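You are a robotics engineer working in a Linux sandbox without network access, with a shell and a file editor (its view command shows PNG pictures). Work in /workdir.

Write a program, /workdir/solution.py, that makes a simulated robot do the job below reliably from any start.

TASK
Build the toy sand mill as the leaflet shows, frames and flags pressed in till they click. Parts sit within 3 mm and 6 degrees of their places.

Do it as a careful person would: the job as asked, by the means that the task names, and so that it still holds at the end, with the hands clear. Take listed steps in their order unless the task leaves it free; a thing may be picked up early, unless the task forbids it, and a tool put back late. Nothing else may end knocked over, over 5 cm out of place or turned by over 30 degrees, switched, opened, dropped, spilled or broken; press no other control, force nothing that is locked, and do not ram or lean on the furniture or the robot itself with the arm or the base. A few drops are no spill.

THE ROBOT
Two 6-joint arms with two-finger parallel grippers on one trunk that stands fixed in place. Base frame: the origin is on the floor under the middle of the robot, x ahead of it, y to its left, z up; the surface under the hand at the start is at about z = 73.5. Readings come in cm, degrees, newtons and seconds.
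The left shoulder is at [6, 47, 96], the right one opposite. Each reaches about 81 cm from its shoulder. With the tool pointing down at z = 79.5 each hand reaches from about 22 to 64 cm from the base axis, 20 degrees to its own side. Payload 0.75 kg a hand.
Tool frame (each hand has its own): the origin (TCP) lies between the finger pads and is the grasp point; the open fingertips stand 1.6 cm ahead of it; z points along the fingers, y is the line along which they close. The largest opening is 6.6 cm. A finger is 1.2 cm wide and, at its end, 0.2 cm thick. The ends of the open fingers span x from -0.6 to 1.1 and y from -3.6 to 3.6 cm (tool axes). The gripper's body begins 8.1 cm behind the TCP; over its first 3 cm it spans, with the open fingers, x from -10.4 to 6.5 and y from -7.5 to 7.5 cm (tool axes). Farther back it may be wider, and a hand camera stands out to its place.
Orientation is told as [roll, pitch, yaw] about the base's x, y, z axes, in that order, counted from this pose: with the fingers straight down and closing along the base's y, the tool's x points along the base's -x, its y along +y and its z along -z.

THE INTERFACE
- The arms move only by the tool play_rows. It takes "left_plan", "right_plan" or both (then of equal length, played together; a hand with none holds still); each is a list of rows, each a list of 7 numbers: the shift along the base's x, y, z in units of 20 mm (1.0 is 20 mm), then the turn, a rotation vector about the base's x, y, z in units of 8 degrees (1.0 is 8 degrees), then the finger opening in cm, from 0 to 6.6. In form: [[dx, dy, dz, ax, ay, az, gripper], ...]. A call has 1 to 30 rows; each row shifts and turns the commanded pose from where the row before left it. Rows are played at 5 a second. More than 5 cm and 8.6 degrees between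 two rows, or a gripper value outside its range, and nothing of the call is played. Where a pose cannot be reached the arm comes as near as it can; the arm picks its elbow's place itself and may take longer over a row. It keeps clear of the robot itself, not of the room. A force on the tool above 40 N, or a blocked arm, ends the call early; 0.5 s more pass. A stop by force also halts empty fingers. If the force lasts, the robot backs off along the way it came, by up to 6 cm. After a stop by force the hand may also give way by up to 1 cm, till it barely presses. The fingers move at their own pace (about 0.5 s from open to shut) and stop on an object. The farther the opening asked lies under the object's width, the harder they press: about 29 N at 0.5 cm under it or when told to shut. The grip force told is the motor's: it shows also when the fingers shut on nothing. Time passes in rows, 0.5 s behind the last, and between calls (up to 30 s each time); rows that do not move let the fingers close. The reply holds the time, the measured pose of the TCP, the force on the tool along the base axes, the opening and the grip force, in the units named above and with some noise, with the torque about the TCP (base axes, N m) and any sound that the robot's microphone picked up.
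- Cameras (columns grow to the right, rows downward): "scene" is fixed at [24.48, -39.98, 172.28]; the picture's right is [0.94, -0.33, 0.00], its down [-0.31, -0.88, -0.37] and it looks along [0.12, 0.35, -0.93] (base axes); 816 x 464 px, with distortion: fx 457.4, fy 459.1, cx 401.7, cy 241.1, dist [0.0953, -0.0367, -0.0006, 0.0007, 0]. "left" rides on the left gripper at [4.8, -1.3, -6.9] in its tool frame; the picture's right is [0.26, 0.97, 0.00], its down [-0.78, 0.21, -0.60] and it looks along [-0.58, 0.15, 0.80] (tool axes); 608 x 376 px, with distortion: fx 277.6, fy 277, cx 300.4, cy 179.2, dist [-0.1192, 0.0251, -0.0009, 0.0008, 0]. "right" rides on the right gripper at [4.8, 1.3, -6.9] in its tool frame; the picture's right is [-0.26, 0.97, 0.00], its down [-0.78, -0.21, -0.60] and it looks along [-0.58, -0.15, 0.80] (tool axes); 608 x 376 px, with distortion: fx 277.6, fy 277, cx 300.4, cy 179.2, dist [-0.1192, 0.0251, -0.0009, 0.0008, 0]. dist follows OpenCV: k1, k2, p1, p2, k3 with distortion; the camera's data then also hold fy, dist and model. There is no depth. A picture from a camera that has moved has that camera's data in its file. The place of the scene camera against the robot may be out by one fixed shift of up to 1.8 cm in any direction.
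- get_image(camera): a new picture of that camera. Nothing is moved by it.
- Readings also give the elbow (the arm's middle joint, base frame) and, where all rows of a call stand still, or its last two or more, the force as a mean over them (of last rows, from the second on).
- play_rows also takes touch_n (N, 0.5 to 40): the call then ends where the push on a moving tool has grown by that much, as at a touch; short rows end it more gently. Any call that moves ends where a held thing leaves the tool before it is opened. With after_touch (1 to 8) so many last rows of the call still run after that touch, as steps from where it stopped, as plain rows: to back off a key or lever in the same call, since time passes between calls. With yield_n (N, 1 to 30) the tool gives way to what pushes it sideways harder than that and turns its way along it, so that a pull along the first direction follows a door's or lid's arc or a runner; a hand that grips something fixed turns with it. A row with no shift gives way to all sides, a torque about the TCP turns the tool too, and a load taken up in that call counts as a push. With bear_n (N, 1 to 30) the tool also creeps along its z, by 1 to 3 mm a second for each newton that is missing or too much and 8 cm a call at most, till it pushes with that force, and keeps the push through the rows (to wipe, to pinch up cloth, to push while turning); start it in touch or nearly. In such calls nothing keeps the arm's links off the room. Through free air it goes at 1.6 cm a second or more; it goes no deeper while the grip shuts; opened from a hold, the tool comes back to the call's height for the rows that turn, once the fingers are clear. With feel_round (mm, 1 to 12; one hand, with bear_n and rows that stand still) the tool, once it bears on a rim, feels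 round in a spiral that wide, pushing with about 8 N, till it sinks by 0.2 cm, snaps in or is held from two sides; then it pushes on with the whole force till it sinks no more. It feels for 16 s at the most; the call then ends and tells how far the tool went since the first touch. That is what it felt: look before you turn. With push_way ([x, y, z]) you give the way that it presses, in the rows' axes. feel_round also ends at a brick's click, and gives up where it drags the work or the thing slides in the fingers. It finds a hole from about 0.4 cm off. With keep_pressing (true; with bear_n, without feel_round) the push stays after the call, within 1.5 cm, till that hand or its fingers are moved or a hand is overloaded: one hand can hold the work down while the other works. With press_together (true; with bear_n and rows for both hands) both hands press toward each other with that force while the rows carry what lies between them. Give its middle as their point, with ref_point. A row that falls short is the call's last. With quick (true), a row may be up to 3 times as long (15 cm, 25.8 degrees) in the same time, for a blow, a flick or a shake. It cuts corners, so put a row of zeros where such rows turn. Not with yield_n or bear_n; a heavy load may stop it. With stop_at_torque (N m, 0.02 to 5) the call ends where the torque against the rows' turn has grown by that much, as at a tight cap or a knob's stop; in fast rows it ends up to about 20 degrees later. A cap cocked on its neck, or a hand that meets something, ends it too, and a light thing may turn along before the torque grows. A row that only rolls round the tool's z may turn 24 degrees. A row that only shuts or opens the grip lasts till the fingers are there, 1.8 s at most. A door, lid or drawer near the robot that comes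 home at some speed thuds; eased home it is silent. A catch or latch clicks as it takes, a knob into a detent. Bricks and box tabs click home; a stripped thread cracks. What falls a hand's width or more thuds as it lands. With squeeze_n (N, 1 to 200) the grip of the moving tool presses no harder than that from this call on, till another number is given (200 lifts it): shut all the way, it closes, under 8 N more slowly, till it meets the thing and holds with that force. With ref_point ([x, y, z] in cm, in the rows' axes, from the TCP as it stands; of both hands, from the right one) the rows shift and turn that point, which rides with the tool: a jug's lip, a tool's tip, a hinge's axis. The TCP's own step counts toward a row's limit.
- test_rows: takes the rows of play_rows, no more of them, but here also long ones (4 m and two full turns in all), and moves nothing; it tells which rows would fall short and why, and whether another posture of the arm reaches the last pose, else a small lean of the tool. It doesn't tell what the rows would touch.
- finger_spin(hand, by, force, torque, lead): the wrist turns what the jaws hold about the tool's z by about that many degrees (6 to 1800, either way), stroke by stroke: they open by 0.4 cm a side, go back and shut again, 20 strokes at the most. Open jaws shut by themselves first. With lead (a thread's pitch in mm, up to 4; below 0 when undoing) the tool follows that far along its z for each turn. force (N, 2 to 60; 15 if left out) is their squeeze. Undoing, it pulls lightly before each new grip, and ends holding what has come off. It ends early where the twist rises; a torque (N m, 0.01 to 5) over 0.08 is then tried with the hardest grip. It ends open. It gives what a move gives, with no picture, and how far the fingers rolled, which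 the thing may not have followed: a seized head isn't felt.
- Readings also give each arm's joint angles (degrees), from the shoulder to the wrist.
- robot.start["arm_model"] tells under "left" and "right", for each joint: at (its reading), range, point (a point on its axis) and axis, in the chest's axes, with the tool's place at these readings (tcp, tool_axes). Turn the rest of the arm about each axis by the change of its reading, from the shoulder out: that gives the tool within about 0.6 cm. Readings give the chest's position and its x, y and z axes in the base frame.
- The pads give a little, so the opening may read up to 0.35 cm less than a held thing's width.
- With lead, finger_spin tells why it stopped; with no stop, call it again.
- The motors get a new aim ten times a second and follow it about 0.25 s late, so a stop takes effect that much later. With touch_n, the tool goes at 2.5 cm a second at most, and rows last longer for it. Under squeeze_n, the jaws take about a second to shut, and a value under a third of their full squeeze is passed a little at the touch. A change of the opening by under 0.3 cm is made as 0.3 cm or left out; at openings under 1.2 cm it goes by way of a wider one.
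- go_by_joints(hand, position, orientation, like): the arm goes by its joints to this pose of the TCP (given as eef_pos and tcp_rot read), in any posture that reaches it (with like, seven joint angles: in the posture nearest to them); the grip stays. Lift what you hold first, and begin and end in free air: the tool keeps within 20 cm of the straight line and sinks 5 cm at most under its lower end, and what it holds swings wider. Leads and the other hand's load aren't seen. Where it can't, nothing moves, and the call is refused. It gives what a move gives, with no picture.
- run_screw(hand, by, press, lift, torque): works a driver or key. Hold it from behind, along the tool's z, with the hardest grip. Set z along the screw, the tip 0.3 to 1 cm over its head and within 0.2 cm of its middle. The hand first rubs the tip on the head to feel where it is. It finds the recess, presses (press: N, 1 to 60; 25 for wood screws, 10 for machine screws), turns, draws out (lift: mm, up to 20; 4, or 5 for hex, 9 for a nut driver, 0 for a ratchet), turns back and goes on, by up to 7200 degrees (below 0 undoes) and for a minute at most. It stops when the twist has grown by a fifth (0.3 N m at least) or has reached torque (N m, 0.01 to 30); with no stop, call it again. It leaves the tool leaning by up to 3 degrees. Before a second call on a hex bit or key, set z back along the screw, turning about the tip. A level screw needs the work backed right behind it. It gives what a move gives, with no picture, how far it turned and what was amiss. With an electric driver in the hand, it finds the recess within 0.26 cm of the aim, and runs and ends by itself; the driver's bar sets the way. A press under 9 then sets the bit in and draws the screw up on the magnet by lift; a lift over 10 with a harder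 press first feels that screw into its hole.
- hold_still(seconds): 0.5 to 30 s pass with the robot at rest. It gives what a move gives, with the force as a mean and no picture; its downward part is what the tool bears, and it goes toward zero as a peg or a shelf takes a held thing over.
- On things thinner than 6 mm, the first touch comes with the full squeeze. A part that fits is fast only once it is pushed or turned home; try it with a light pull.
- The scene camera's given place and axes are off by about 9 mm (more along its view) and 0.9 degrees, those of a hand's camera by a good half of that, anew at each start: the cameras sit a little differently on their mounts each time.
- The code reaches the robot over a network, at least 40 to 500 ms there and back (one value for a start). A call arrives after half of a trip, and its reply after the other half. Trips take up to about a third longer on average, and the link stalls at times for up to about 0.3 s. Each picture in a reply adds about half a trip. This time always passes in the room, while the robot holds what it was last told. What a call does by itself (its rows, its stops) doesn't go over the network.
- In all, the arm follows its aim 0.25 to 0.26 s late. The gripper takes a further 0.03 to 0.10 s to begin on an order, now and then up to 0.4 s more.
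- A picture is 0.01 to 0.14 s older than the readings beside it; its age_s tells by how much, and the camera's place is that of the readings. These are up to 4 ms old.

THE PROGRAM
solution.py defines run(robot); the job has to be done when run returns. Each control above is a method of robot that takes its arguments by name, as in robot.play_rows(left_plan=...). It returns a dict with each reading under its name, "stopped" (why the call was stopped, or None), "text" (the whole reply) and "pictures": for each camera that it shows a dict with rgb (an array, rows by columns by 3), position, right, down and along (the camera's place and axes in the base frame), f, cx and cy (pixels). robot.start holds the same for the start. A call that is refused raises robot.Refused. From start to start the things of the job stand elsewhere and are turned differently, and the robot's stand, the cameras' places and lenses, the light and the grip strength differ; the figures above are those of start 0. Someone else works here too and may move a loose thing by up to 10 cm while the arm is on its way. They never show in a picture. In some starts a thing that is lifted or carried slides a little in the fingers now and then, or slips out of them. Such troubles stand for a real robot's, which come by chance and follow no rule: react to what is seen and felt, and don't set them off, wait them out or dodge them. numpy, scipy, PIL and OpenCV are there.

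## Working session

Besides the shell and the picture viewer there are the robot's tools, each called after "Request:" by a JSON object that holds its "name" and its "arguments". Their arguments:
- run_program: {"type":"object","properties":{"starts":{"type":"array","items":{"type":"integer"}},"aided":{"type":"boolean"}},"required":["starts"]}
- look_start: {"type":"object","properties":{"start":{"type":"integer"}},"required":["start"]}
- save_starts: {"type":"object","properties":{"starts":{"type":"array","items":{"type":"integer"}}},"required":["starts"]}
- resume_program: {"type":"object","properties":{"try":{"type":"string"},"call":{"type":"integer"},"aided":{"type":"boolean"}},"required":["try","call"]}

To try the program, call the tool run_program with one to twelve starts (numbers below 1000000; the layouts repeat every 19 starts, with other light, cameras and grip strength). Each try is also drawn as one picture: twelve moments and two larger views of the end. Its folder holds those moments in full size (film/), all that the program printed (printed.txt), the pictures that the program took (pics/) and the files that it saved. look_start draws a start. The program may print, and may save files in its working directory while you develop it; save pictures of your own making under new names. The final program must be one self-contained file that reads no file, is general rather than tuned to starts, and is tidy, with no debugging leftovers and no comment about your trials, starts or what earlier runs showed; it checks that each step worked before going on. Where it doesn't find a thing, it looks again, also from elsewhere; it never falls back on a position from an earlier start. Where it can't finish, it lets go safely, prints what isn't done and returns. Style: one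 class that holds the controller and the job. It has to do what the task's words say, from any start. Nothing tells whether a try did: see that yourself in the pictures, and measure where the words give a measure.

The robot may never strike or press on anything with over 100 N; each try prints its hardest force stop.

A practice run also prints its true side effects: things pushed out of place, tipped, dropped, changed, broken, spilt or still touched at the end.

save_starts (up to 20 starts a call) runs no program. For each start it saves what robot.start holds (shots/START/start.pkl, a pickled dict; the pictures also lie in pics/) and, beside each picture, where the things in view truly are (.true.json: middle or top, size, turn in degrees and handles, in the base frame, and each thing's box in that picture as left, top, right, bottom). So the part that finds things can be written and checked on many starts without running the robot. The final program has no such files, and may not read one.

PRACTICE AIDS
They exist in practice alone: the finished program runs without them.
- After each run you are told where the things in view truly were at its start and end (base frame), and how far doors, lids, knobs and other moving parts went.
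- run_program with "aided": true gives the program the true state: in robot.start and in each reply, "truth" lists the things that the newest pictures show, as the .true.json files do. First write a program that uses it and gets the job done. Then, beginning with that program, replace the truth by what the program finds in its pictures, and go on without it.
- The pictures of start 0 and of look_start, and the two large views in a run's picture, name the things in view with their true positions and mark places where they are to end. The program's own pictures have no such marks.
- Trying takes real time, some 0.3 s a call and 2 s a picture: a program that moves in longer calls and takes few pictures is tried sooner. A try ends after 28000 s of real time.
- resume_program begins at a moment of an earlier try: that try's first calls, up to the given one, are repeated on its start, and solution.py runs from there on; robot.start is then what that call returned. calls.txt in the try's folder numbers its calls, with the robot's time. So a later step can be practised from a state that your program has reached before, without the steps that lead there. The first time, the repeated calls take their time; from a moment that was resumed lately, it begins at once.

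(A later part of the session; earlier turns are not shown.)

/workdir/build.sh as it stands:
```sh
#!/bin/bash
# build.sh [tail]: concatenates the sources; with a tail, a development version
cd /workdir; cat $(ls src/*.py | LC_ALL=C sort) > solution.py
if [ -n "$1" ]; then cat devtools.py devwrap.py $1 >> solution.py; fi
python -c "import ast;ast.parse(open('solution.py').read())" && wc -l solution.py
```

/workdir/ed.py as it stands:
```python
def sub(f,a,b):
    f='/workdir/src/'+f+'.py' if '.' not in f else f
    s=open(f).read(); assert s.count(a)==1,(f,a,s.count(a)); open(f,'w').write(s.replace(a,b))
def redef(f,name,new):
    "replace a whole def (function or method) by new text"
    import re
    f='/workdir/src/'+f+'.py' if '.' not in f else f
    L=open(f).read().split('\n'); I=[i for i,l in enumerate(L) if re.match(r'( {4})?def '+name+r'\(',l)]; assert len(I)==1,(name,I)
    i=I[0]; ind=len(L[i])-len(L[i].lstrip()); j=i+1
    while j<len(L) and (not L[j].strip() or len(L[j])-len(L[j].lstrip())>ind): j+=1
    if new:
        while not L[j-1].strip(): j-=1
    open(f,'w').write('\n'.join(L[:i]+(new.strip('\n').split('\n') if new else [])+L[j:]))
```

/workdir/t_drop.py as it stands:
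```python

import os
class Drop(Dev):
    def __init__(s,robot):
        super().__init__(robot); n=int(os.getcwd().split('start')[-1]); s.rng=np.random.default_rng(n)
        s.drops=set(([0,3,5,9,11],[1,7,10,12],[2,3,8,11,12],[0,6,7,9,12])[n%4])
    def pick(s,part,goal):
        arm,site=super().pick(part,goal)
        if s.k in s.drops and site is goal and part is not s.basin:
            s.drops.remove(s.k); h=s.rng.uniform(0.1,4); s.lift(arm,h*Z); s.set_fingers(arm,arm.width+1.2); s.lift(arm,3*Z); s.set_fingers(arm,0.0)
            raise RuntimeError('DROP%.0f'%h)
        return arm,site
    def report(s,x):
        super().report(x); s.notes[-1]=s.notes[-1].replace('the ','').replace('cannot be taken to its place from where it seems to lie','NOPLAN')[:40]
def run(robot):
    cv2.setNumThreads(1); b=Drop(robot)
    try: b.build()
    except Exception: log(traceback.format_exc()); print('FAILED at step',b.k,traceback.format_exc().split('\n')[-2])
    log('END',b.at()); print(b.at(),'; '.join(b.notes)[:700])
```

Request:
{"name": "run_program", "arguments": {"starts": [100,101,102,103,104,105,106,107,108,109,110,111]}}

```text
start 100: the program ran to its end; ended at 907 s after 641 calls; force stops 0; side effects: none; picture: runs/026_start100/film.png
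truly, at the start (base frame, cm): blue mill basin middle [39.8, -10.7, 74.3], turned -77.0 degrees; pink catch cup middle [36.4, 4.9, 75.3], turned -131.0 degrees; large yellow wheel middle [29.2, -35.7, 78.1], turned -90.0 degrees; green mill deck middle [26.3, 19.1, 75.0], turned -94.0 degrees; small purple wheel middle [38.7, -35.6, 77.4], turned -90.0 degrees; white mill deck middle [35.3, 18.5, 75.0], turned -94.0 degrees; red mill funnel middle [30.3, -47.5, 77.2], turned -90.0 degrees; yellow mill sieve middle [40.2, -53.2, 75.4], turned -133.0 degrees; tall red frame middle [45.6, 21.9, 79.6], turned -94.0 degrees; tall red frame middle [44.7, 10.3, 79.6], turned -94.0 degrees; short orange frame middle [45.1, 16.1, 78.5], turned -94.0 degrees; short orange frame middle [44.3, 4.6, 78.5], turned -94.0 degrees; green flag middle [52.6, -46.0, 74.6], turned 7.0 degrees; green flag middle [49.9, -51.1, 74.6], turned 3.0 degrees; wheel board middle [38.7, -40.4, 76.0], turned -90.0 degrees; frame board middle [35.9, 13.9, 74.5], turned -94.0 degrees
truly, at the end (base frame, cm): blue mill basin middle [34.9, -9.7, 74.3], turned -50.0 degrees; pink catch cup middle [34.9, -9.6, 74.8], turned -121.0 degrees; large yellow wheel middle [35.0, -9.7, 79.3], turned -51.0 degrees; green mill deck middle [34.9, -9.6, 83.7], turned 130.0 degrees; small purple wheel middle [34.9, -9.6, 87.2], turned -50.0 degrees; white mill deck middle [34.9, -9.6, 90.7], turned -50.0 degrees; red mill funnel middle [34.8, -9.6, 92.8], turned -82.0 degrees; yellow mill sieve middle [34.9, -9.5, 96.0], turned 36.0 degrees; tall red frame middle [37.6, -12.9, 79.1], turned -50.0 degrees; tall red frame middle [32.2, -6.4, 79.1], turned -50.0 degrees; short orange frame middle [37.6, -12.8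, 87.2], turned -49.0 degrees; short orange frame middle [32.2, -6.4, 87.2], turned -49.0 degrees; green flag middle [38.2, -13.6, 94.7], turned -51.0 degrees; green flag middle [32.8, -7.2, 94.7], turned -51.0 degrees; wheel board middle [38.8, -40.4, 76.0], turned -89.0 degrees; frame board middle [35.9, 13.9, 74.5], turned -94.0 degrees

start 101: the program ran to its end; ended at 1030 s after 690 calls; force stops 0; side effects: none; picture: runs/026_start101/film.png
truly, at the start (base frame, cm): blue mill basin middle [42.0, -1.7, 74.3], turned 64.0 degrees; pink catch cup middle [33.7, 14.3, 75.3], turned 150.0 degrees; large yellow wheel middle [29.6, -22.7, 78.1], turned -90.0 degrees; green mill deck middle [47.6, 40.5, 74.6], turned 88.0 degrees; small purple wheel middle [39.1, -22.7, 77.4], turned -90.0 degrees; white mill deck middle [35.9, 31.6, 75.0], turned -47.0 degrees; red mill funnel middle [31.8, -40.7, 76.0], turned 93.0 degrees; yellow mill sieve middle [42.3, -43.9, 74.8], turned -122.0 degrees; tall red frame middle [48.0, 32.2, 79.6], turned -90.0 degrees; tall red frame middle [48.0, 20.6, 79.6], turned -90.0 degrees; short orange frame middle [48.0, 26.4, 78.5], turned -90.0 degrees; short orange frame middle [48.0, 14.8, 78.5], turned -90.0 degrees; green flag middle [61.6, -30.8, 73.9], turned -88.0 degrees; green flag middle [42.9, -32.2, 74.8], turned -108.0 degrees; wheel board middle [39.0, -27.5, 76.0], turned -90.0 degrees; frame board middle [39.0, 23.5, 74.5], turned -90.0 degrees
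truly, at the end (base frame, cm): blue mill basin middle [35.1, -4.3, 74.3], turned -46.0 degrees; pink catch cup middle [35.1, -4.3, 74.8], turned -158.0 degrees; large yellow wheel middle [35.1, -4.2, 79.3], turned -46.0 degrees; green mill deck middle [35.1, -4.2, 83.7], turned -45.0 degrees; small purple wheel middle [35.1, -4.2, 87.2], turned -46.0 degrees; white mill deck middle [35.1, -4.3, 90.7], turned -45.0 degrees; red mill funnel middle [35.1, -4.4, 92.8], turned 157.0 degrees; yellow mill sieve middle [35.1, -4.4, 96.0], turned -36.0 degrees; tall red frame middle [38.0, -7.3, 79.1], turned -46.0 degrees; tall red frame middle [32.2, -1.3, 79.1], turned -46.0 degrees; short orange frame middle [32.2, -1.3, 87.2], turned -45.0 degrees; short orange frame middle [38.1, -7.2, 87.2], turned -45.0 degrees; green flag middle [38.8, -8.0, 94.7], turned -46.0 degrees; green flag middle [32.8, -2.0, 94.7], turned -46.0 degrees; wheel board middle [39.0, -27.5, 76.0], turned -90.0 degrees; frame board middle [38.9, 23.5, 74.5], turned -90.0 degrees

start 102: the program ran to its end; ended at 965 s after 638 calls; force stops 0; side effects: none; picture: runs/026_start102/film.png
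truly, at the start (base frame, cm): blue mill basin middle [45.9, -11.5, 74.3], turned 34.0 degrees; pink catch cup middle [39.8, 12.3, 75.3], turned -69.0 degrees; large yellow wheel middle [29.6, -32.7, 78.1], turned -90.0 degrees; green mill deck middle [27.7, 23.7, 75.0], turned 98.0 degrees; small purple wheel middle [39.1, -32.7, 77.4], turned -90.0 degrees; white mill deck middle [41.1, 30.4, 74.1], turned -21.0 degrees; red mill funnel middle [30.3, -48.5, 76.9], turned -26.0 degrees; yellow mill sieve middle [46.3, -50.6, 75.4], turned -17.0 degrees; tall red frame middle [48.0, 22.2, 79.6], turned -90.0 degrees; tall red frame middle [48.0, 10.6, 79.6], turned -90.0 degrees; short orange frame middle [48.0, 16.4, 78.5], turned -90.0 degrees; short orange frame middle [48.0, 4.8, 78.5], turned -90.0 degrees; green flag middle [55.7, -38.8, 73.9], turned 5.0 degrees; green flag middle [42.7, -43.2, 74.8], turned 3.0 degrees; wheel board middle [39.0, -37.5, 76.0], turned -90.0 degrees; frame board middle [39.0, 13.5, 74.5], turned -90.0 degrees
truly, at the end (base frame, cm): blue mill basin middle [35.7, -9.6, 74.3], turned -45.0 degrees; pink catch cup middle [35.8, -9.7, 74.8], turned -125.0 degrees; large yellow wheel middle [35.8, -9.7, 79.3], turned -45.0 degrees; green mill deck middle [35.8, -9.6, 83.7], turned -44.0 degrees; small purple wheel middle [35.9, -9.6, 87.2], turned -45.0 degrees; white mill deck middle [35.8, -9.6, 90.7], turned -45.0 degrees; red mill funnel middle [35.8, -9.6, 92.8], turned -16.0 degrees; yellow mill sieve middle [35.9, -9.5, 96.0], turned 14.0 degrees; tall red frame middle [38.7, -12.5, 79.1], turned -45.0 degrees; tall red frame middle [32.7, -6.6, 79.1], turned -45.0 degrees; short orange frame middle [38.8, -12.5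, 87.2], turned -45.0 degrees; short orange frame middle [32.8, -6.6, 87.2], turned -45.0 degrees; green flag middle [33.5, -7.3, 94.7], turned -45.0 degrees; green flag middle [39.5, -13.2, 94.7], turned -45.0 degrees; wheel board middle [39.0, -37.5, 76.0], turned -90.0 degrees; frame board middle [39.1, 13.5, 74.5], turned -90.0 degrees

start 103: the program ran to its end; ended at 1416 s after 747 calls; force stops 0; side effects: none; picture: runs/026_start103/film.png
truly, at the start (base frame, cm): blue mill basin middle [52.0, -0.1, 74.3], turned 91.0 degrees; pink catch cup middle [39.0, 14.7, 75.3], turned 6.0 degrees; large yellow wheel middle [39.6, -22.7, 78.1], turned -90.0 degrees; green mill deck middle [37.9, 39.2, 74.7], turned -95.0 degrees; small purple wheel middle [49.1, -22.7, 77.4], turned -90.0 degrees; white mill deck middle [45.6, 27.5, 75.0], turned -169.0 degrees; red mill funnel middle [40.5, -34.5, 77.2], turned -90.0 degrees; yellow mill sieve middle [54.8, -43.5, 74.8], turned 1.0 degrees; tall red frame middle [57.9, 33.0, 79.6], turned -92.0 degrees; tall red frame middle [57.5, 21.5, 79.6], turned -92.0 degrees; short orange frame middle [57.7, 27.3, 78.5], turned -92.0 degrees; short orange frame middle [57.3, 15.7, 78.5], turned -92.0 degrees; green flag middle [61.9, -18.8, 74.4], turned 75.0 degrees; green flag middle [41.0, -41.7, 73.9], turned -101.0 degrees; wheel board middle [49.0, -27.5, 76.0], turned -90.0 degrees; frame board middle [48.6, 24.7, 74.5], turned -92.0 degrees
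truly, at the end (base frame, cm): blue mill basin middle [36.7, -3.9, 74.3], turned -45.0 degrees; pink catch cup middle [36.8, -3.8, 74.8], turned -55.0 degrees; large yellow wheel middle [36.7, -3.8, 79.3], turned -45.0 degrees; green mill deck middle [36.8, -3.9, 83.7], turned 135.0 degrees; small purple wheel middle [36.7, -3.8, 87.2], turned -45.0 degrees; white mill deck middle [36.7, -3.8, 90.7], turned 135.0 degrees; red mill funnel middle [36.8, -3.7, 92.8], turned -4.0 degrees; yellow mill sieve middle [36.9, -3.7, 96.0], turned 123.0 degrees; tall red frame middle [39.7, -6.9, 79.1], turned -45.0 degrees; tall red frame middle [33.7, -1.0, 79.1], turned -45.0 degrees; short orange frame middle [33.8, -0.9, 87.2], turned -44.0 degrees; short orange frame middle [39.8, -6.8, 87.2], turned -45.0 degrees; green flag middle [40.4, -7.4, 94.7], turned -45.0 degrees; green flag middle [34.4, -1.6, 94.7], turned -45.0 degrees; wheel board middle [49.0, -27.5, 76.0], turned -90.0 degrees; frame board middle [48.7, 24.7, 74.5], turned -92.0 degrees
Trying again: the white deck was not caught by the fingers.
Trying again: the left arm stopped short: out of reach.
Trying again: the left arm stopped short: out of reach.
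Trying again: the right arm stopped short: stopped in row 2 (right hand): the held thing left the tool; the commanded pose is now the measured one.

start 104: the program ran to its end; ended at 894 s after 640 calls; force stops 0; side effects: none; picture: runs/026_start104/film.png
truly, at the start (base frame, cm): blue mill basin middle [54.7, -6.8, 74.3], turned 151.0 degrees; pink catch cup middle [31.8, 8.0, 75.3], turned 138.0 degrees; large yellow wheel middle [34.6, -27.7, 78.1], turned -90.0 degrees; green mill deck middle [33.1, 25.5, 75.0], turned 83.0 degrees; small purple wheel middle [44.1, -27.7, 77.4], turned -90.0 degrees; white mill deck middle [47.9, 35.1, 74.6], turned -81.0 degrees; red mill funnel middle [59.4, -37.2, 75.9], turned -149.0 degrees; yellow mill sieve middle [45.0, -45.0, 75.5], turned -74.0 degrees; tall red frame middle [53.0, 27.2, 79.6], turned -90.0 degrees; tall red frame middle [53.0, 15.6, 79.6], turned -90.0 degrees; short orange frame middle [53.0, 21.4, 78.5], turned -90.0 degrees; short orange frame middle [53.0, 9.8, 78.5], turned -90.0 degrees; green flag middle [57.8, -32.3, 74.5], turned 167.0 degrees; green flag middle [37.6, -48.4, 74.2], turned -112.0 degrees; frame board middle [44.0, 18.5, 74.5], turned -90.0 degrees; wheel board middle [44.0, -32.5, 76.0], turned -90.0 degrees
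truly, at the end (base frame, cm): blue mill basin middle [35.2, -5.7, 74.3], turned -45.0 degrees; pink catch cup middle [35.1, -5.8, 74.8], turned 169.0 degrees; large yellow wheel middle [35.2, -5.6, 79.3], turned -45.0 degrees; green mill deck middle [35.1, -5.7, 83.7], turned 135.0 degrees; small purple wheel middle [35.0, -5.6, 87.2], turned -46.0 degrees; white mill deck middle [35.2, -5.6, 90.7], turned 134.0 degrees; red mill funnel middle [35.2, -5.7, 92.8], turned -19.0 degrees; yellow mill sieve middle [35.2, -5.7, 96.0], turned 122.0 degrees; tall red frame middle [38.1, -8.6, 79.1], turned -45.0 degrees; tall red frame middle [32.2, -2.7, 79.1], turned -45.0 degrees; short orange frame middle [32.2, -2.7, 87.2], turned -45.0 degrees; short orange frame middle [38.1, -8.6, 87.2], turned -46.0 degrees; green flag middle [38.8, -9.3, 94.7], turned -45.0 degrees; green flag middle [32.9, -3.3, 94.7], turned -46.0 degrees; wheel board middle [44.0, -32.5, 76.0], turned -90.0 degrees; frame board middle [44.0, 18.5, 74.5], turned -90.0 degrees

start 105: the program ran to its end; ended at 1099 s after 651 calls; force stops 0; side effects: none; picture: runs/026_start105/film.png
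truly, at the start (base frame, cm): blue mill basin middle [41.3, 5.4, 74.3], turned 19.0 degrees; pink catch cup middle [39.4, 28.1, 75.3], turned -16.0 degrees; large yellow wheel middle [30.0, -17.7, 78.1], turned -90.0 degrees; green mill deck middle [31.2, 43.1, 74.6], turned 19.0 degrees; small purple wheel middle [39.5, -17.7, 77.4], turned -90.0 degrees; white mill deck middle [47.6, 45.6, 74.1], turned 171.0 degrees; red mill funnel middle [37.6, -32.5, 76.9], turned -94.0 degrees; yellow mill sieve middle [47.8, -39.0, 74.8], turned -99.0 degrees; tall red frame middle [47.2, 36.9, 79.6], turned -91.0 degrees; tall red frame middle [47.0, 25.4, 79.6], turned -91.0 degrees; short orange frame middle [47.1, 31.1, 78.5], turned -91.0 degrees; short orange frame middle [46.8, 19.6, 78.5], turned -91.0 degrees; green flag middle [54.4, -28.8, 74.4], turned 117.0 degrees; green flag middle [34.7, -26.9, 74.8], turned 37.0 degrees; wheel board middle [39.5, -22.5, 76.0], turned -90.0 degrees; frame board middle [38.0, 28.5, 74.5], turned -91.0 degrees
truly, at the end (base frame, cm): blue mill basin middle [34.7, 1.1, 74.3], turned -45.0 degrees; pink catch cup middle [34.7, 1.1, 74.8], turned -85.0 degrees; large yellow wheel middle [34.6, 1.1, 79.3], turned -45.0 degrees; green mill deck middle [34.8, 1.1, 83.7], turned -45.0 degrees; small purple wheel middle [34.7, 1.1, 87.2], turned -45.0 degrees; white mill deck middle [34.8, 1.0, 90.7], turned 135.0 degrees; red mill funnel middle [34.8, 1.0, 92.8], turned 176.0 degrees; yellow mill sieve middle [34.9, 1.0, 96.0], turned 67.0 degrees; tall red frame middle [37.7, -1.9, 79.1], turned -45.0 degrees; tall red frame middle [31.7, 4.0, 79.1], turned -45.0 degrees; short orange frame middle [37.7, -1.9, 87.2], turned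 -45.0 degrees; short orange frame middle [31.8, 4.1, 87.2], turned -45.0 degrees; green flag middle [38.4, -2.7, 94.7], turned -46.0 degrees; green flag middle [32.5, 3.3, 94.7], turned -46.0 degrees; frame board middle [38.1, 28.5, 74.5], turned -91.0 degrees; wheel board middle [39.5, -22.5, 76.0], turned -90.0 degrees

start 106: the program ran to its end; ended at 1041 s after 653 calls; force stops 0; side effects: none; picture: runs/026_start106/film.png
truly, at the start (base frame, cm): blue mill basin middle [54.2, 5.7, 74.3], turned -84.0 degrees; pink catch cup middle [45.5, 24.9, 75.3], turned 92.0 degrees; large yellow wheel middle [34.6, -17.7, 78.1], turned -90.0 degrees; green mill deck middle [33.5, 33.6, 75.0], turned -92.0 degrees; small purple wheel middle [44.1, -17.7, 77.4], turned -90.0 degrees; white mill deck middle [42.4, 40.8, 74.9], turned 110.0 degrees; red mill funnel middle [39.7, -31.4, 76.9], turned -95.0 degrees; yellow mill sieve middle [53.0, -38.6, 74.8], turned -74.0 degrees; tall red frame middle [52.7, 37.1, 79.6], turned -92.0 degrees; tall red frame middle [52.3, 25.5, 79.6], turned -92.0 degrees; short orange frame middle [52.5, 31.3, 78.5], turned -92.0 degrees; short orange frame middle [52.0, 19.7, 78.5], turned -92.0 degrees; green flag middle [57.6, -25.7, 74.8], turned -6.0 degrees; green flag middle [46.6, -30.6, 74.8], turned 5.0 degrees; wheel board middle [44.0, -22.5, 76.0], turned -90.0 degrees; frame board middle [43.4, 28.7, 74.5], turned -92.0 degrees
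truly, at the end (base frame, cm): blue mill basin middle [35.2, 1.2, 74.3], turned -45.0 degrees; pink catch cup middle [35.3, 1.3, 74.8], turned 32.0 degrees; large yellow wheel middle [35.3, 1.2, 79.3], turned -45.0 degrees; green mill deck middle [35.3, 1.2, 83.7], turned -45.0 degrees; small purple wheel middle [35.3, 1.2, 87.2], turned -44.0 degrees; white mill deck middle [35.3, 1.2, 90.7], turned 135.0 degrees; red mill funnel middle [35.3, 1.2, 92.8], turned 176.0 degrees; yellow mill sieve middle [35.2, 1.2, 96.0], turned 40.0 degrees; tall red frame middle [38.2, -1.7, 79.1], turned -45.0 degrees; tall red frame middle [32.3, 4.2, 79.1], turned -45.0 degrees; short orange frame middle [38.3, -1.7, 87.2], turned -45.0 degrees; short orange frame middle [32.3, 4.2, 87.2], turned -44.0 degrees; green flag middle [33.0, 3.5, 94.7], turned -45.0 degrees; green flag middle [39.0, -2.5, 94.7], turned -46.0 degrees; frame board middle [43.4, 28.7, 74.5], turned -92.0 degrees; wheel board middle [44.0, -22.5, 76.0], turned -90.0 degrees

start 107: the program ran to its end; ended at 929 s after 682 calls; force stops 0; side effects: none; picture: runs/026_start107/film.png
truly, at the start (base frame, cm): blue mill basin middle [49.5, 1.2, 74.3], turned 177.0 degrees; pink catch cup middle [35.7, 15.9, 75.3], turned -18.0 degrees; large yellow wheel middle [29.6, -22.7, 78.1], turned -90.0 degrees; green mill deck middle [27.1, 29.3, 75.0], turned -83.0 degrees; small purple wheel middle [39.1, -22.7, 77.4], turned -90.0 degrees; white mill deck middle [37.2, 28.2, 75.0], turned -89.0 degrees; red mill funnel middle [36.8, -43.3, 76.0], turned -91.0 degrees; yellow mill sieve middle [40.0, -34.5, 75.7], turned -90.0 degrees; tall red frame middle [47.1, 32.7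, 79.6], turned -89.0 degrees; tall red frame middle [47.3, 21.1, 79.6], turned -89.0 degrees; short orange frame middle [47.2, 26.9, 78.5], turned -89.0 degrees; short orange frame middle [47.5, 15.3, 78.5], turned -89.0 degrees; green flag middle [55.4, -39.2, 73.9], turned 175.0 degrees; green flag middle [44.1, -38.3, 74.6], turned -11.0 degrees; wheel board middle [39.0, -27.5, 76.0], turned -90.0 degrees; frame board middle [38.3, 23.8, 74.5], turned -89.0 degrees
truly, at the end (base frame, cm): blue mill basin middle [35.5, -4.0, 74.3], turned -46.0 degrees; pink catch cup middle [35.3, -4.1, 74.8], turned -67.0 degrees; large yellow wheel middle [35.5, -3.9, 79.3], turned -46.0 degrees; green mill deck middle [35.5, -4.0, 83.7], turned -46.0 degrees; small purple wheel middle [35.5, -4.0, 87.2], turned -47.0 degrees; white mill deck middle [35.5, -4.1, 90.7], turned -46.0 degrees; red mill funnel middle [35.5, -4.1, 92.8], turned -2.0 degrees; yellow mill sieve middle [35.5, -4.1, 96.0], turned -3.0 degrees; tall red frame middle [38.4, -7.0, 79.1], turned -46.0 degrees; tall red frame middle [32.6, -1.0, 79.1], turned -46.0 degrees; short orange frame middle [38.4, -7.0, 87.2], turned -46.0 degrees; short orange frame middle [32.6, -0.9, 87.2], turned -46.0 degrees; green flag middle [33.3, -1.7, 94.7], turned -46.0 degrees; green flag middle [39.1, -7.8, 94.7], turned -46.0 degrees; wheel board middle [39.1, -27.5, 76.0], turned -90.0 degrees; frame board middle [38.3, 23.8, 74.5], turned -89.0 degrees

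start 108: the program ran to its end; ended at 877 s after 633 calls; force stops 0; side effects: none; picture: runs/026_start108/film.png
truly, at the start (base frame, cm): blue mill basin middle [51.9, 4.2, 74.3], turned -86.0 degrees; pink catch cup middle [30.5, 23.0, 75.3], turned 47.0 degrees; large yellow wheel middle [34.6, -17.7, 78.1], turned -90.0 degrees; green mill deck middle [32.4, 39.3, 75.0], turned -80.0 degrees; small purple wheel middle [44.1, -17.7, 77.4], turned -90.0 degrees; white mill deck middle [43.4, 29.1, 75.0], turned -17.0 degrees; red mill funnel middle [53.2, -37.5, 76.0], turned 33.0 degrees; yellow mill sieve middle [38.3, -38.8, 74.8], turned 116.0 degrees; tall red frame middle [53.0, 37.2, 79.6], turned -90.0 degrees; tall red frame middle [53.0, 25.6, 79.6], turned -90.0 degrees; short orange frame middle [53.0, 31.4, 78.5], turned -90.0 degrees; short orange frame middle [53.0, 19.8, 78.5], turned -90.0 degrees; green flag middle [58.7, -14.4, 74.5], turned 114.0 degrees; green flag middle [42.6, -28.0, 74.8], turned -41.0 degrees; frame board middle [44.0, 28.5, 74.5], turned -90.0 degrees; wheel board middle [44.0, -22.5, 76.0], turned -90.0 degrees
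truly, at the end (base frame, cm): blue mill basin middle [35.9, 1.5, 74.3], turned -46.0 degrees; pink catch cup middle [35.9, 1.5, 74.8], turned -13.0 degrees; large yellow wheel middle [36.0, 1.4, 79.3], turned -46.0 degrees; green mill deck middle [35.9, 1.5, 83.7], turned -46.0 degrees; small purple wheel middle [35.8, 1.6, 87.2], turned -46.0 degrees; white mill deck middle [35.9, 1.6, 90.7], turned -46.0 degrees; red mill funnel middle [35.9, 1.7, 92.8], turned -149.0 degrees; yellow mill sieve middle [35.9, 1.7, 96.0], turned -84.0 degrees; tall red frame middle [38.8, -1.5, 79.1], turned -46.0 degrees; tall red frame middle [32.9, 4.5, 79.1], turned -46.0 degrees; short orange frame middle [38.8, -1.5, 87.2], turned -46.0 degrees; short orange frame middle [33.0, 4.6, 87.2], turned -46.0 degrees; green flag middle [33.7, 3.9, 94.7], turned -46.0 degrees; green flag middle [39.5, -2.1, 94.7], turned -46.0 degrees; frame board middle [44.0, 28.5, 74.5], turned -90.0 degrees; wheel board middle [44.0, -22.5, 76.0], turned -90.0 degrees

start 109: the program ran to its end; ended at 1107 s after 736 calls; force stops 0; side effects: none; picture: runs/026_start109/film.png
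truly, at the start (base frame, cm): blue mill basin middle [54.8, -2.2, 74.3], turned 158.0 degrees; pink catch cup middle [44.2, 12.3, 75.3], turned -45.0 degrees; large yellow wheel middle [31.9, -26.4, 78.1], turned -79.0 degrees; green mill deck middle [37.4, 28.0, 75.0], turned -94.0 degrees; small purple wheel middle [41.3, -24.5, 77.4], turned -79.0 degrees; white mill deck middle [49.8, 40.6, 74.1], turned 167.0 degrees; red mill funnel middle [36.2, -46.2, 75.4], turned 21.0 degrees; yellow mill sieve middle [50.3, -41.3, 75.3], turned -180.0 degrees; tall red frame middle [53.0, 32.2, 79.6], turned -90.0 degrees; tall red frame middle [53.0, 20.6, 79.6], turned -90.0 degrees; short orange frame middle [53.0, 26.4, 78.5], turned -90.0 degrees; short orange frame middle [53.0, 14.8, 78.5], turned -90.0 degrees; green flag middle [64.7, -21.9, 73.9], turned -88.0 degrees; green flag middle [41.5, -33.3, 74.8], turned -86.0 degrees; wheel board middle [42.1, -29.2, 76.0], turned -79.0 degrees; frame board middle [44.0, 23.5, 74.5], turned -90.0 degrees
truly, at the end (base frame, cm): blue mill basin middle [35.6, -4.2, 74.3], turned -46.0 degrees; pink catch cup middle [35.5, -4.3, 74.8], turned -60.0 degrees; large yellow wheel middle [35.5, -4.2, 79.3], turned -46.0 degrees; green mill deck middle [35.6, -4.2, 83.7], turned -45.0 degrees; small purple wheel middle [35.6, -4.2, 87.2], turned -46.0 degrees; white mill deck middle [35.6, -4.3, 90.7], turned 135.0 degrees; red mill funnel middle [35.6, -4.4, 92.8], turned -56.0 degrees; yellow mill sieve middle [35.7, -4.4, 96.0], turned -31.0 degrees; tall red frame middle [38.5, -7.2, 79.1], turned -46.0 degrees; tall red frame middle [32.7, -1.2, 79.1], turned -46.0 degrees; short orange frame middle [38.5,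 -7.2, 87.2], turned -45.0 degrees; short orange frame middle [32.6, -1.2, 87.2], turned -45.0 degrees; green flag middle [33.3, -2.0, 94.7], turned -46.0 degrees; green flag middle [39.2, -8.0, 94.7], turned -46.0 degrees; wheel board middle [42.2, -29.2, 76.0], turned -79.0 degrees; frame board middle [44.0, 23.5, 74.5], turned -90.0 degrees
Trying again: the cup cannot be taken to its place from where it seems to lie.
Trying again: the white deck cannot be taken to its place from where it seems to lie.
Trying again: the white deck cannot be taken to its place from where it seems to lie.

start 110: the program ran to its end; ended at 922 s after 643 calls; force stops 0; side effects: none; picture: runs/026_start110/film.png
truly, at the start (base frame, cm): blue mill basin middle [44.9, -0.9, 74.3], turned 116.0 degrees; pink catch cup middle [38.5, 14.5, 75.3], turned -88.0 degrees; large yellow wheel middle [34.6, -22.7, 78.1], turned -90.0 degrees; green mill deck middle [39.3, 34.7, 75.0], turned -65.0 degrees; small purple wheel middle [44.1, -22.7, 77.4], turned -90.0 degrees; white mill deck middle [54.3, 39.9, 74.1], turned -5.0 degrees; red mill funnel middle [35.5, -34.5, 77.2], turned -90.0 degrees; yellow mill sieve middle [36.5, -44.0, 74.8], turned -40.0 degrees; tall red frame middle [53.0, 32.2, 79.6], turned -90.0 degrees; tall red frame middle [53.0, 20.6, 79.6], turned -90.0 degrees; short orange frame middle [53.0, 26.4, 78.5], turned -90.0 degrees; short orange frame middle [53.0, 14.8, 78.5], turned -90.0 degrees; green flag middle [62.9, -25.0, 73.9], turned 33.0 degrees; green flag middle [45.3, -35.2, 74.8], turned -112.0 degrees; wheel board middle [44.0, -27.5, 76.0], turned -90.0 degrees; frame board middle [44.0, 23.5, 74.5], turned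 -90.0 degrees
truly, at the end (base frame, cm): blue mill basin middle [34.6, -4.1, 74.3], turned -45.0 degrees; pink catch cup middle [34.7, -4.2, 74.8], turned -85.0 degrees; large yellow wheel middle [34.6, -4.0, 79.3], turned -46.0 degrees; green mill deck middle [34.6, -4.0, 83.7], turned -45.0 degrees; small purple wheel middle [34.6, -4.0, 87.2], turned -45.0 degrees; white mill deck middle [34.7, -4.1, 90.7], turned -45.0 degrees; red mill funnel middle [34.7, -4.0, 92.8], turned -10.0 degrees; yellow mill sieve middle [34.6, -4.0, 96.0], turned 49.0 degrees; tall red frame middle [37.6, -7.1, 79.1], turned -45.0 degrees; tall red frame middle [31.6, -1.1, 79.1], turned -45.0 degrees; short orange frame middle [37.6, -7.0, 87.2], turned -45.0 degrees; short orange frame middle [31.7, -1.1, 87.2], turned -45.0 degrees; green flag middle [32.4, -1.8, 94.7], turned -45.0 degrees; green flag middle [38.3, -7.7, 94.7], turned -46.0 degrees; wheel board middle [43.9, -27.5, 76.0], turned -90.0 degrees; frame board middle [44.1, 23.5, 74.5], turned -90.0 degrees

start 111: the program ran to its end; ended at 1004 s after 675 calls; force stops 0; side effects: none; picture: runs/026_start111/film.png
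truly, at the start (base frame, cm): blue mill basin middle [47.0, -2.7, 74.3], turned 145.0 degrees; pink catch cup middle [37.4, 14.7, 75.3], turned 145.0 degrees; large yellow wheel middle [35.5, -22.6, 78.1], turned -89.0 degrees; green mill deck middle [34.0, 38.8, 74.8], turned -68.0 degrees; small purple wheel middle [45.0, -22.4, 77.4], turned -89.0 degrees; white mill deck middle [45.2, 32.4, 75.0], turned 105.0 degrees; red mill funnel middle [37.0, -38.7, 76.9], turned -173.0 degrees; yellow mill sieve middle [50.1, -44.0, 74.8], turned -100.0 degrees; tall red frame middle [52.9, 32.9, 79.6], turned -93.0 degrees; tall red frame middle [52.3, 21.3, 79.6], turned -93.0 degrees; short orange frame middle [52.6, 27.1, 78.5], turned -93.0 degrees; short orange frame middle [52.1, 15.5, 78.5], turned -93.0 degrees; green flag middle [62.1, -38.9, 73.9], turned 176.0 degrees; green flag middle [46.4, -31.5, 74.8], turned -117.0 degrees; frame board middle [43.5, 24.7, 74.5], turned -93.0 degrees; wheel board middle [45.1, -27.2, 76.0], turned -89.0 degrees
truly, at the end (base frame, cm): blue mill basin middle [34.9, -4.1, 74.3], turned -47.0 degrees; pink catch cup middle [34.9, -4.1, 74.8], turned 167.0 degrees; large yellow wheel middle [35.0, -4.1, 79.3], turned -48.0 degrees; green mill deck middle [35.0, -4.1, 83.7], turned 134.0 degrees; small purple wheel middle [34.9, -4.0, 87.2], turned -47.0 degrees; white mill deck middle [35.0, -4.1, 90.7], turned 134.0 degrees; red mill funnel middle [35.0, -4.0, 92.8], turned 121.0 degrees; yellow mill sieve middle [35.1, -4.0, 96.0], turned 1.0 degrees; tall red frame middle [37.8, -7.1, 79.1], turned -47.0 degrees; tall red frame middle [32.1, -1.0, 79.1], turned -47.0 degrees; short orange frame middle [37.9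, -7.1, 87.2], turned -46.0 degrees; short orange frame middle [32.1, -1.1, 87.2], turned -46.0 degrees; green flag middle [32.8, -1.8, 94.7], turned -46.0 degrees; green flag middle [38.6, -7.8, 94.7], turned -47.0 degrees; wheel board middle [45.1, -27.3, 76.0], turned -89.0 degrees; frame board middle [43.5, 24.7, 74.5], turned -93.0 degrees
```

```bash
cd /workdir; ls runs/026_start103; cat runs/026_start103/printed.txt; head -5 runs/026_start103/calls.txt | cut -c1-300; ls runs/026_start103/pics | wc -l; ls runs/026_start103/pics | head -8; grep -n -iE 'snap|click|thud|stop|reach' runs/026_start103/calls.txt | cut -c1-200 | head
```

```text
calls.txt
film
film.png
pics
printed.txt
solution.py
Trying again: the white deck was not caught by the fingers.
Trying again: the left arm stopped short: out of reach.
Trying again: the left arm stopped short: out of reach.
Trying again: the right arm stopped short: stopped in row 2 (right hand): the held thing left the tool; the commanded pose is now the measured one.
1 1.1 s go_by_joints
2 2.4 s go_by_joints
3 4.8 s play_rows
4 6.3 s play_rows
5 6.8 s get_image
384
000_left.json
000_left.png
000_right.json
000_right.png
000_scene.json
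000_scene.png
006_left.json
006_left.png
```

View /workdir/runs/026_start103/film.png

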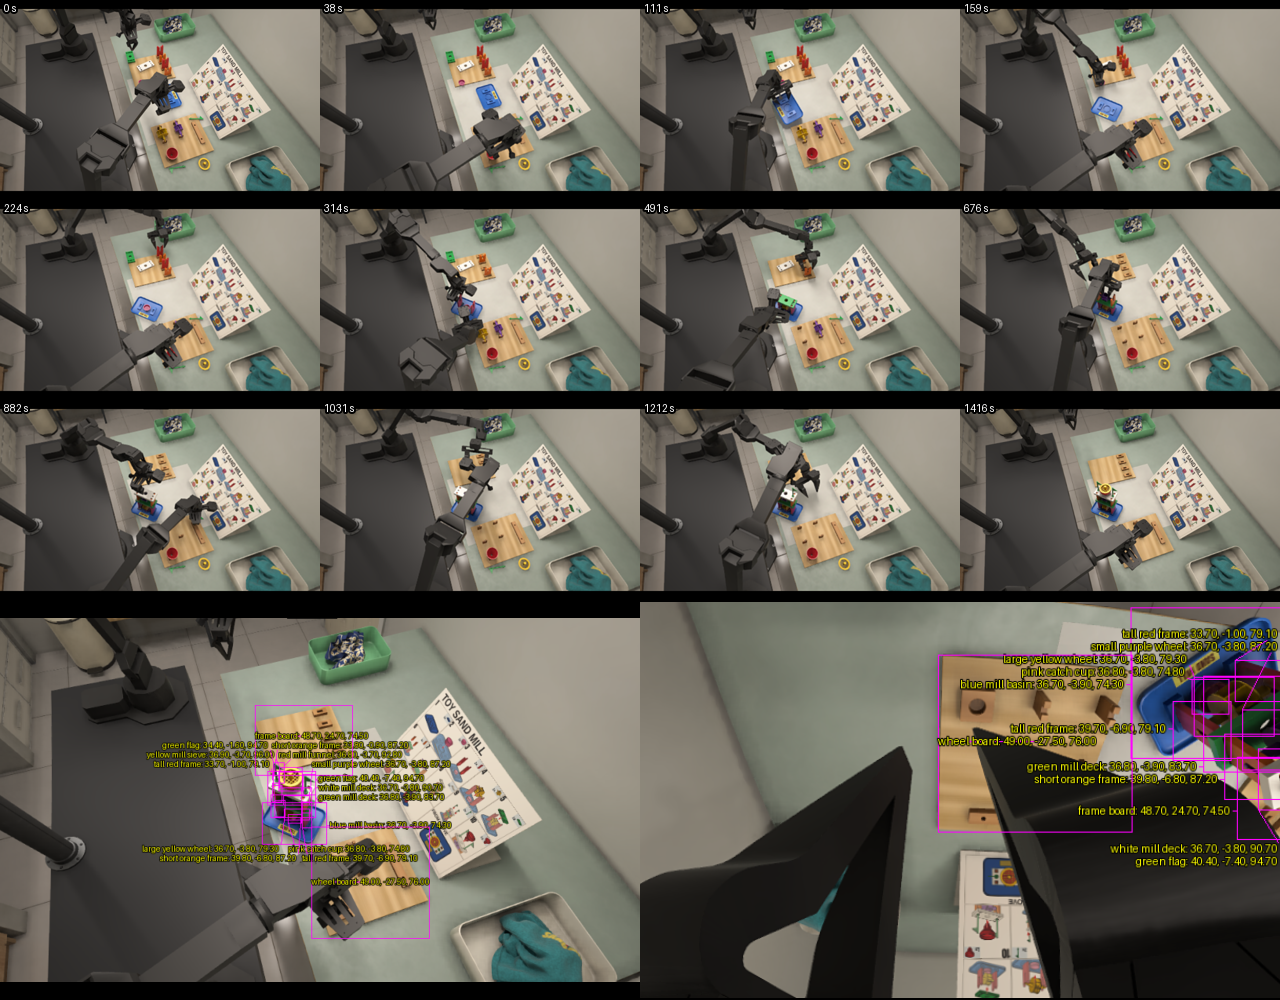

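```bash
cd /workdir && cp solution.py tmp/final_v9.py && python - <<'E'
from ed import *
sub('t_drop.py',"s.drops=set(([0,3,5,9,11],[1,7,10,12],[2,3,8,11,12],[0,6,7,9,12])[n%4])","s.drops=set(([5,6,8],[1,4,6,12],[1,2,8],[2,5,8,11])[n%4] if n not in (103,109) else ())")
sub('t_drop.py',"uniform(0.1,4)","uniform(0.1,5.5)")
E
./build.sh t_drop.py
```

```text
2114 solution.py
```

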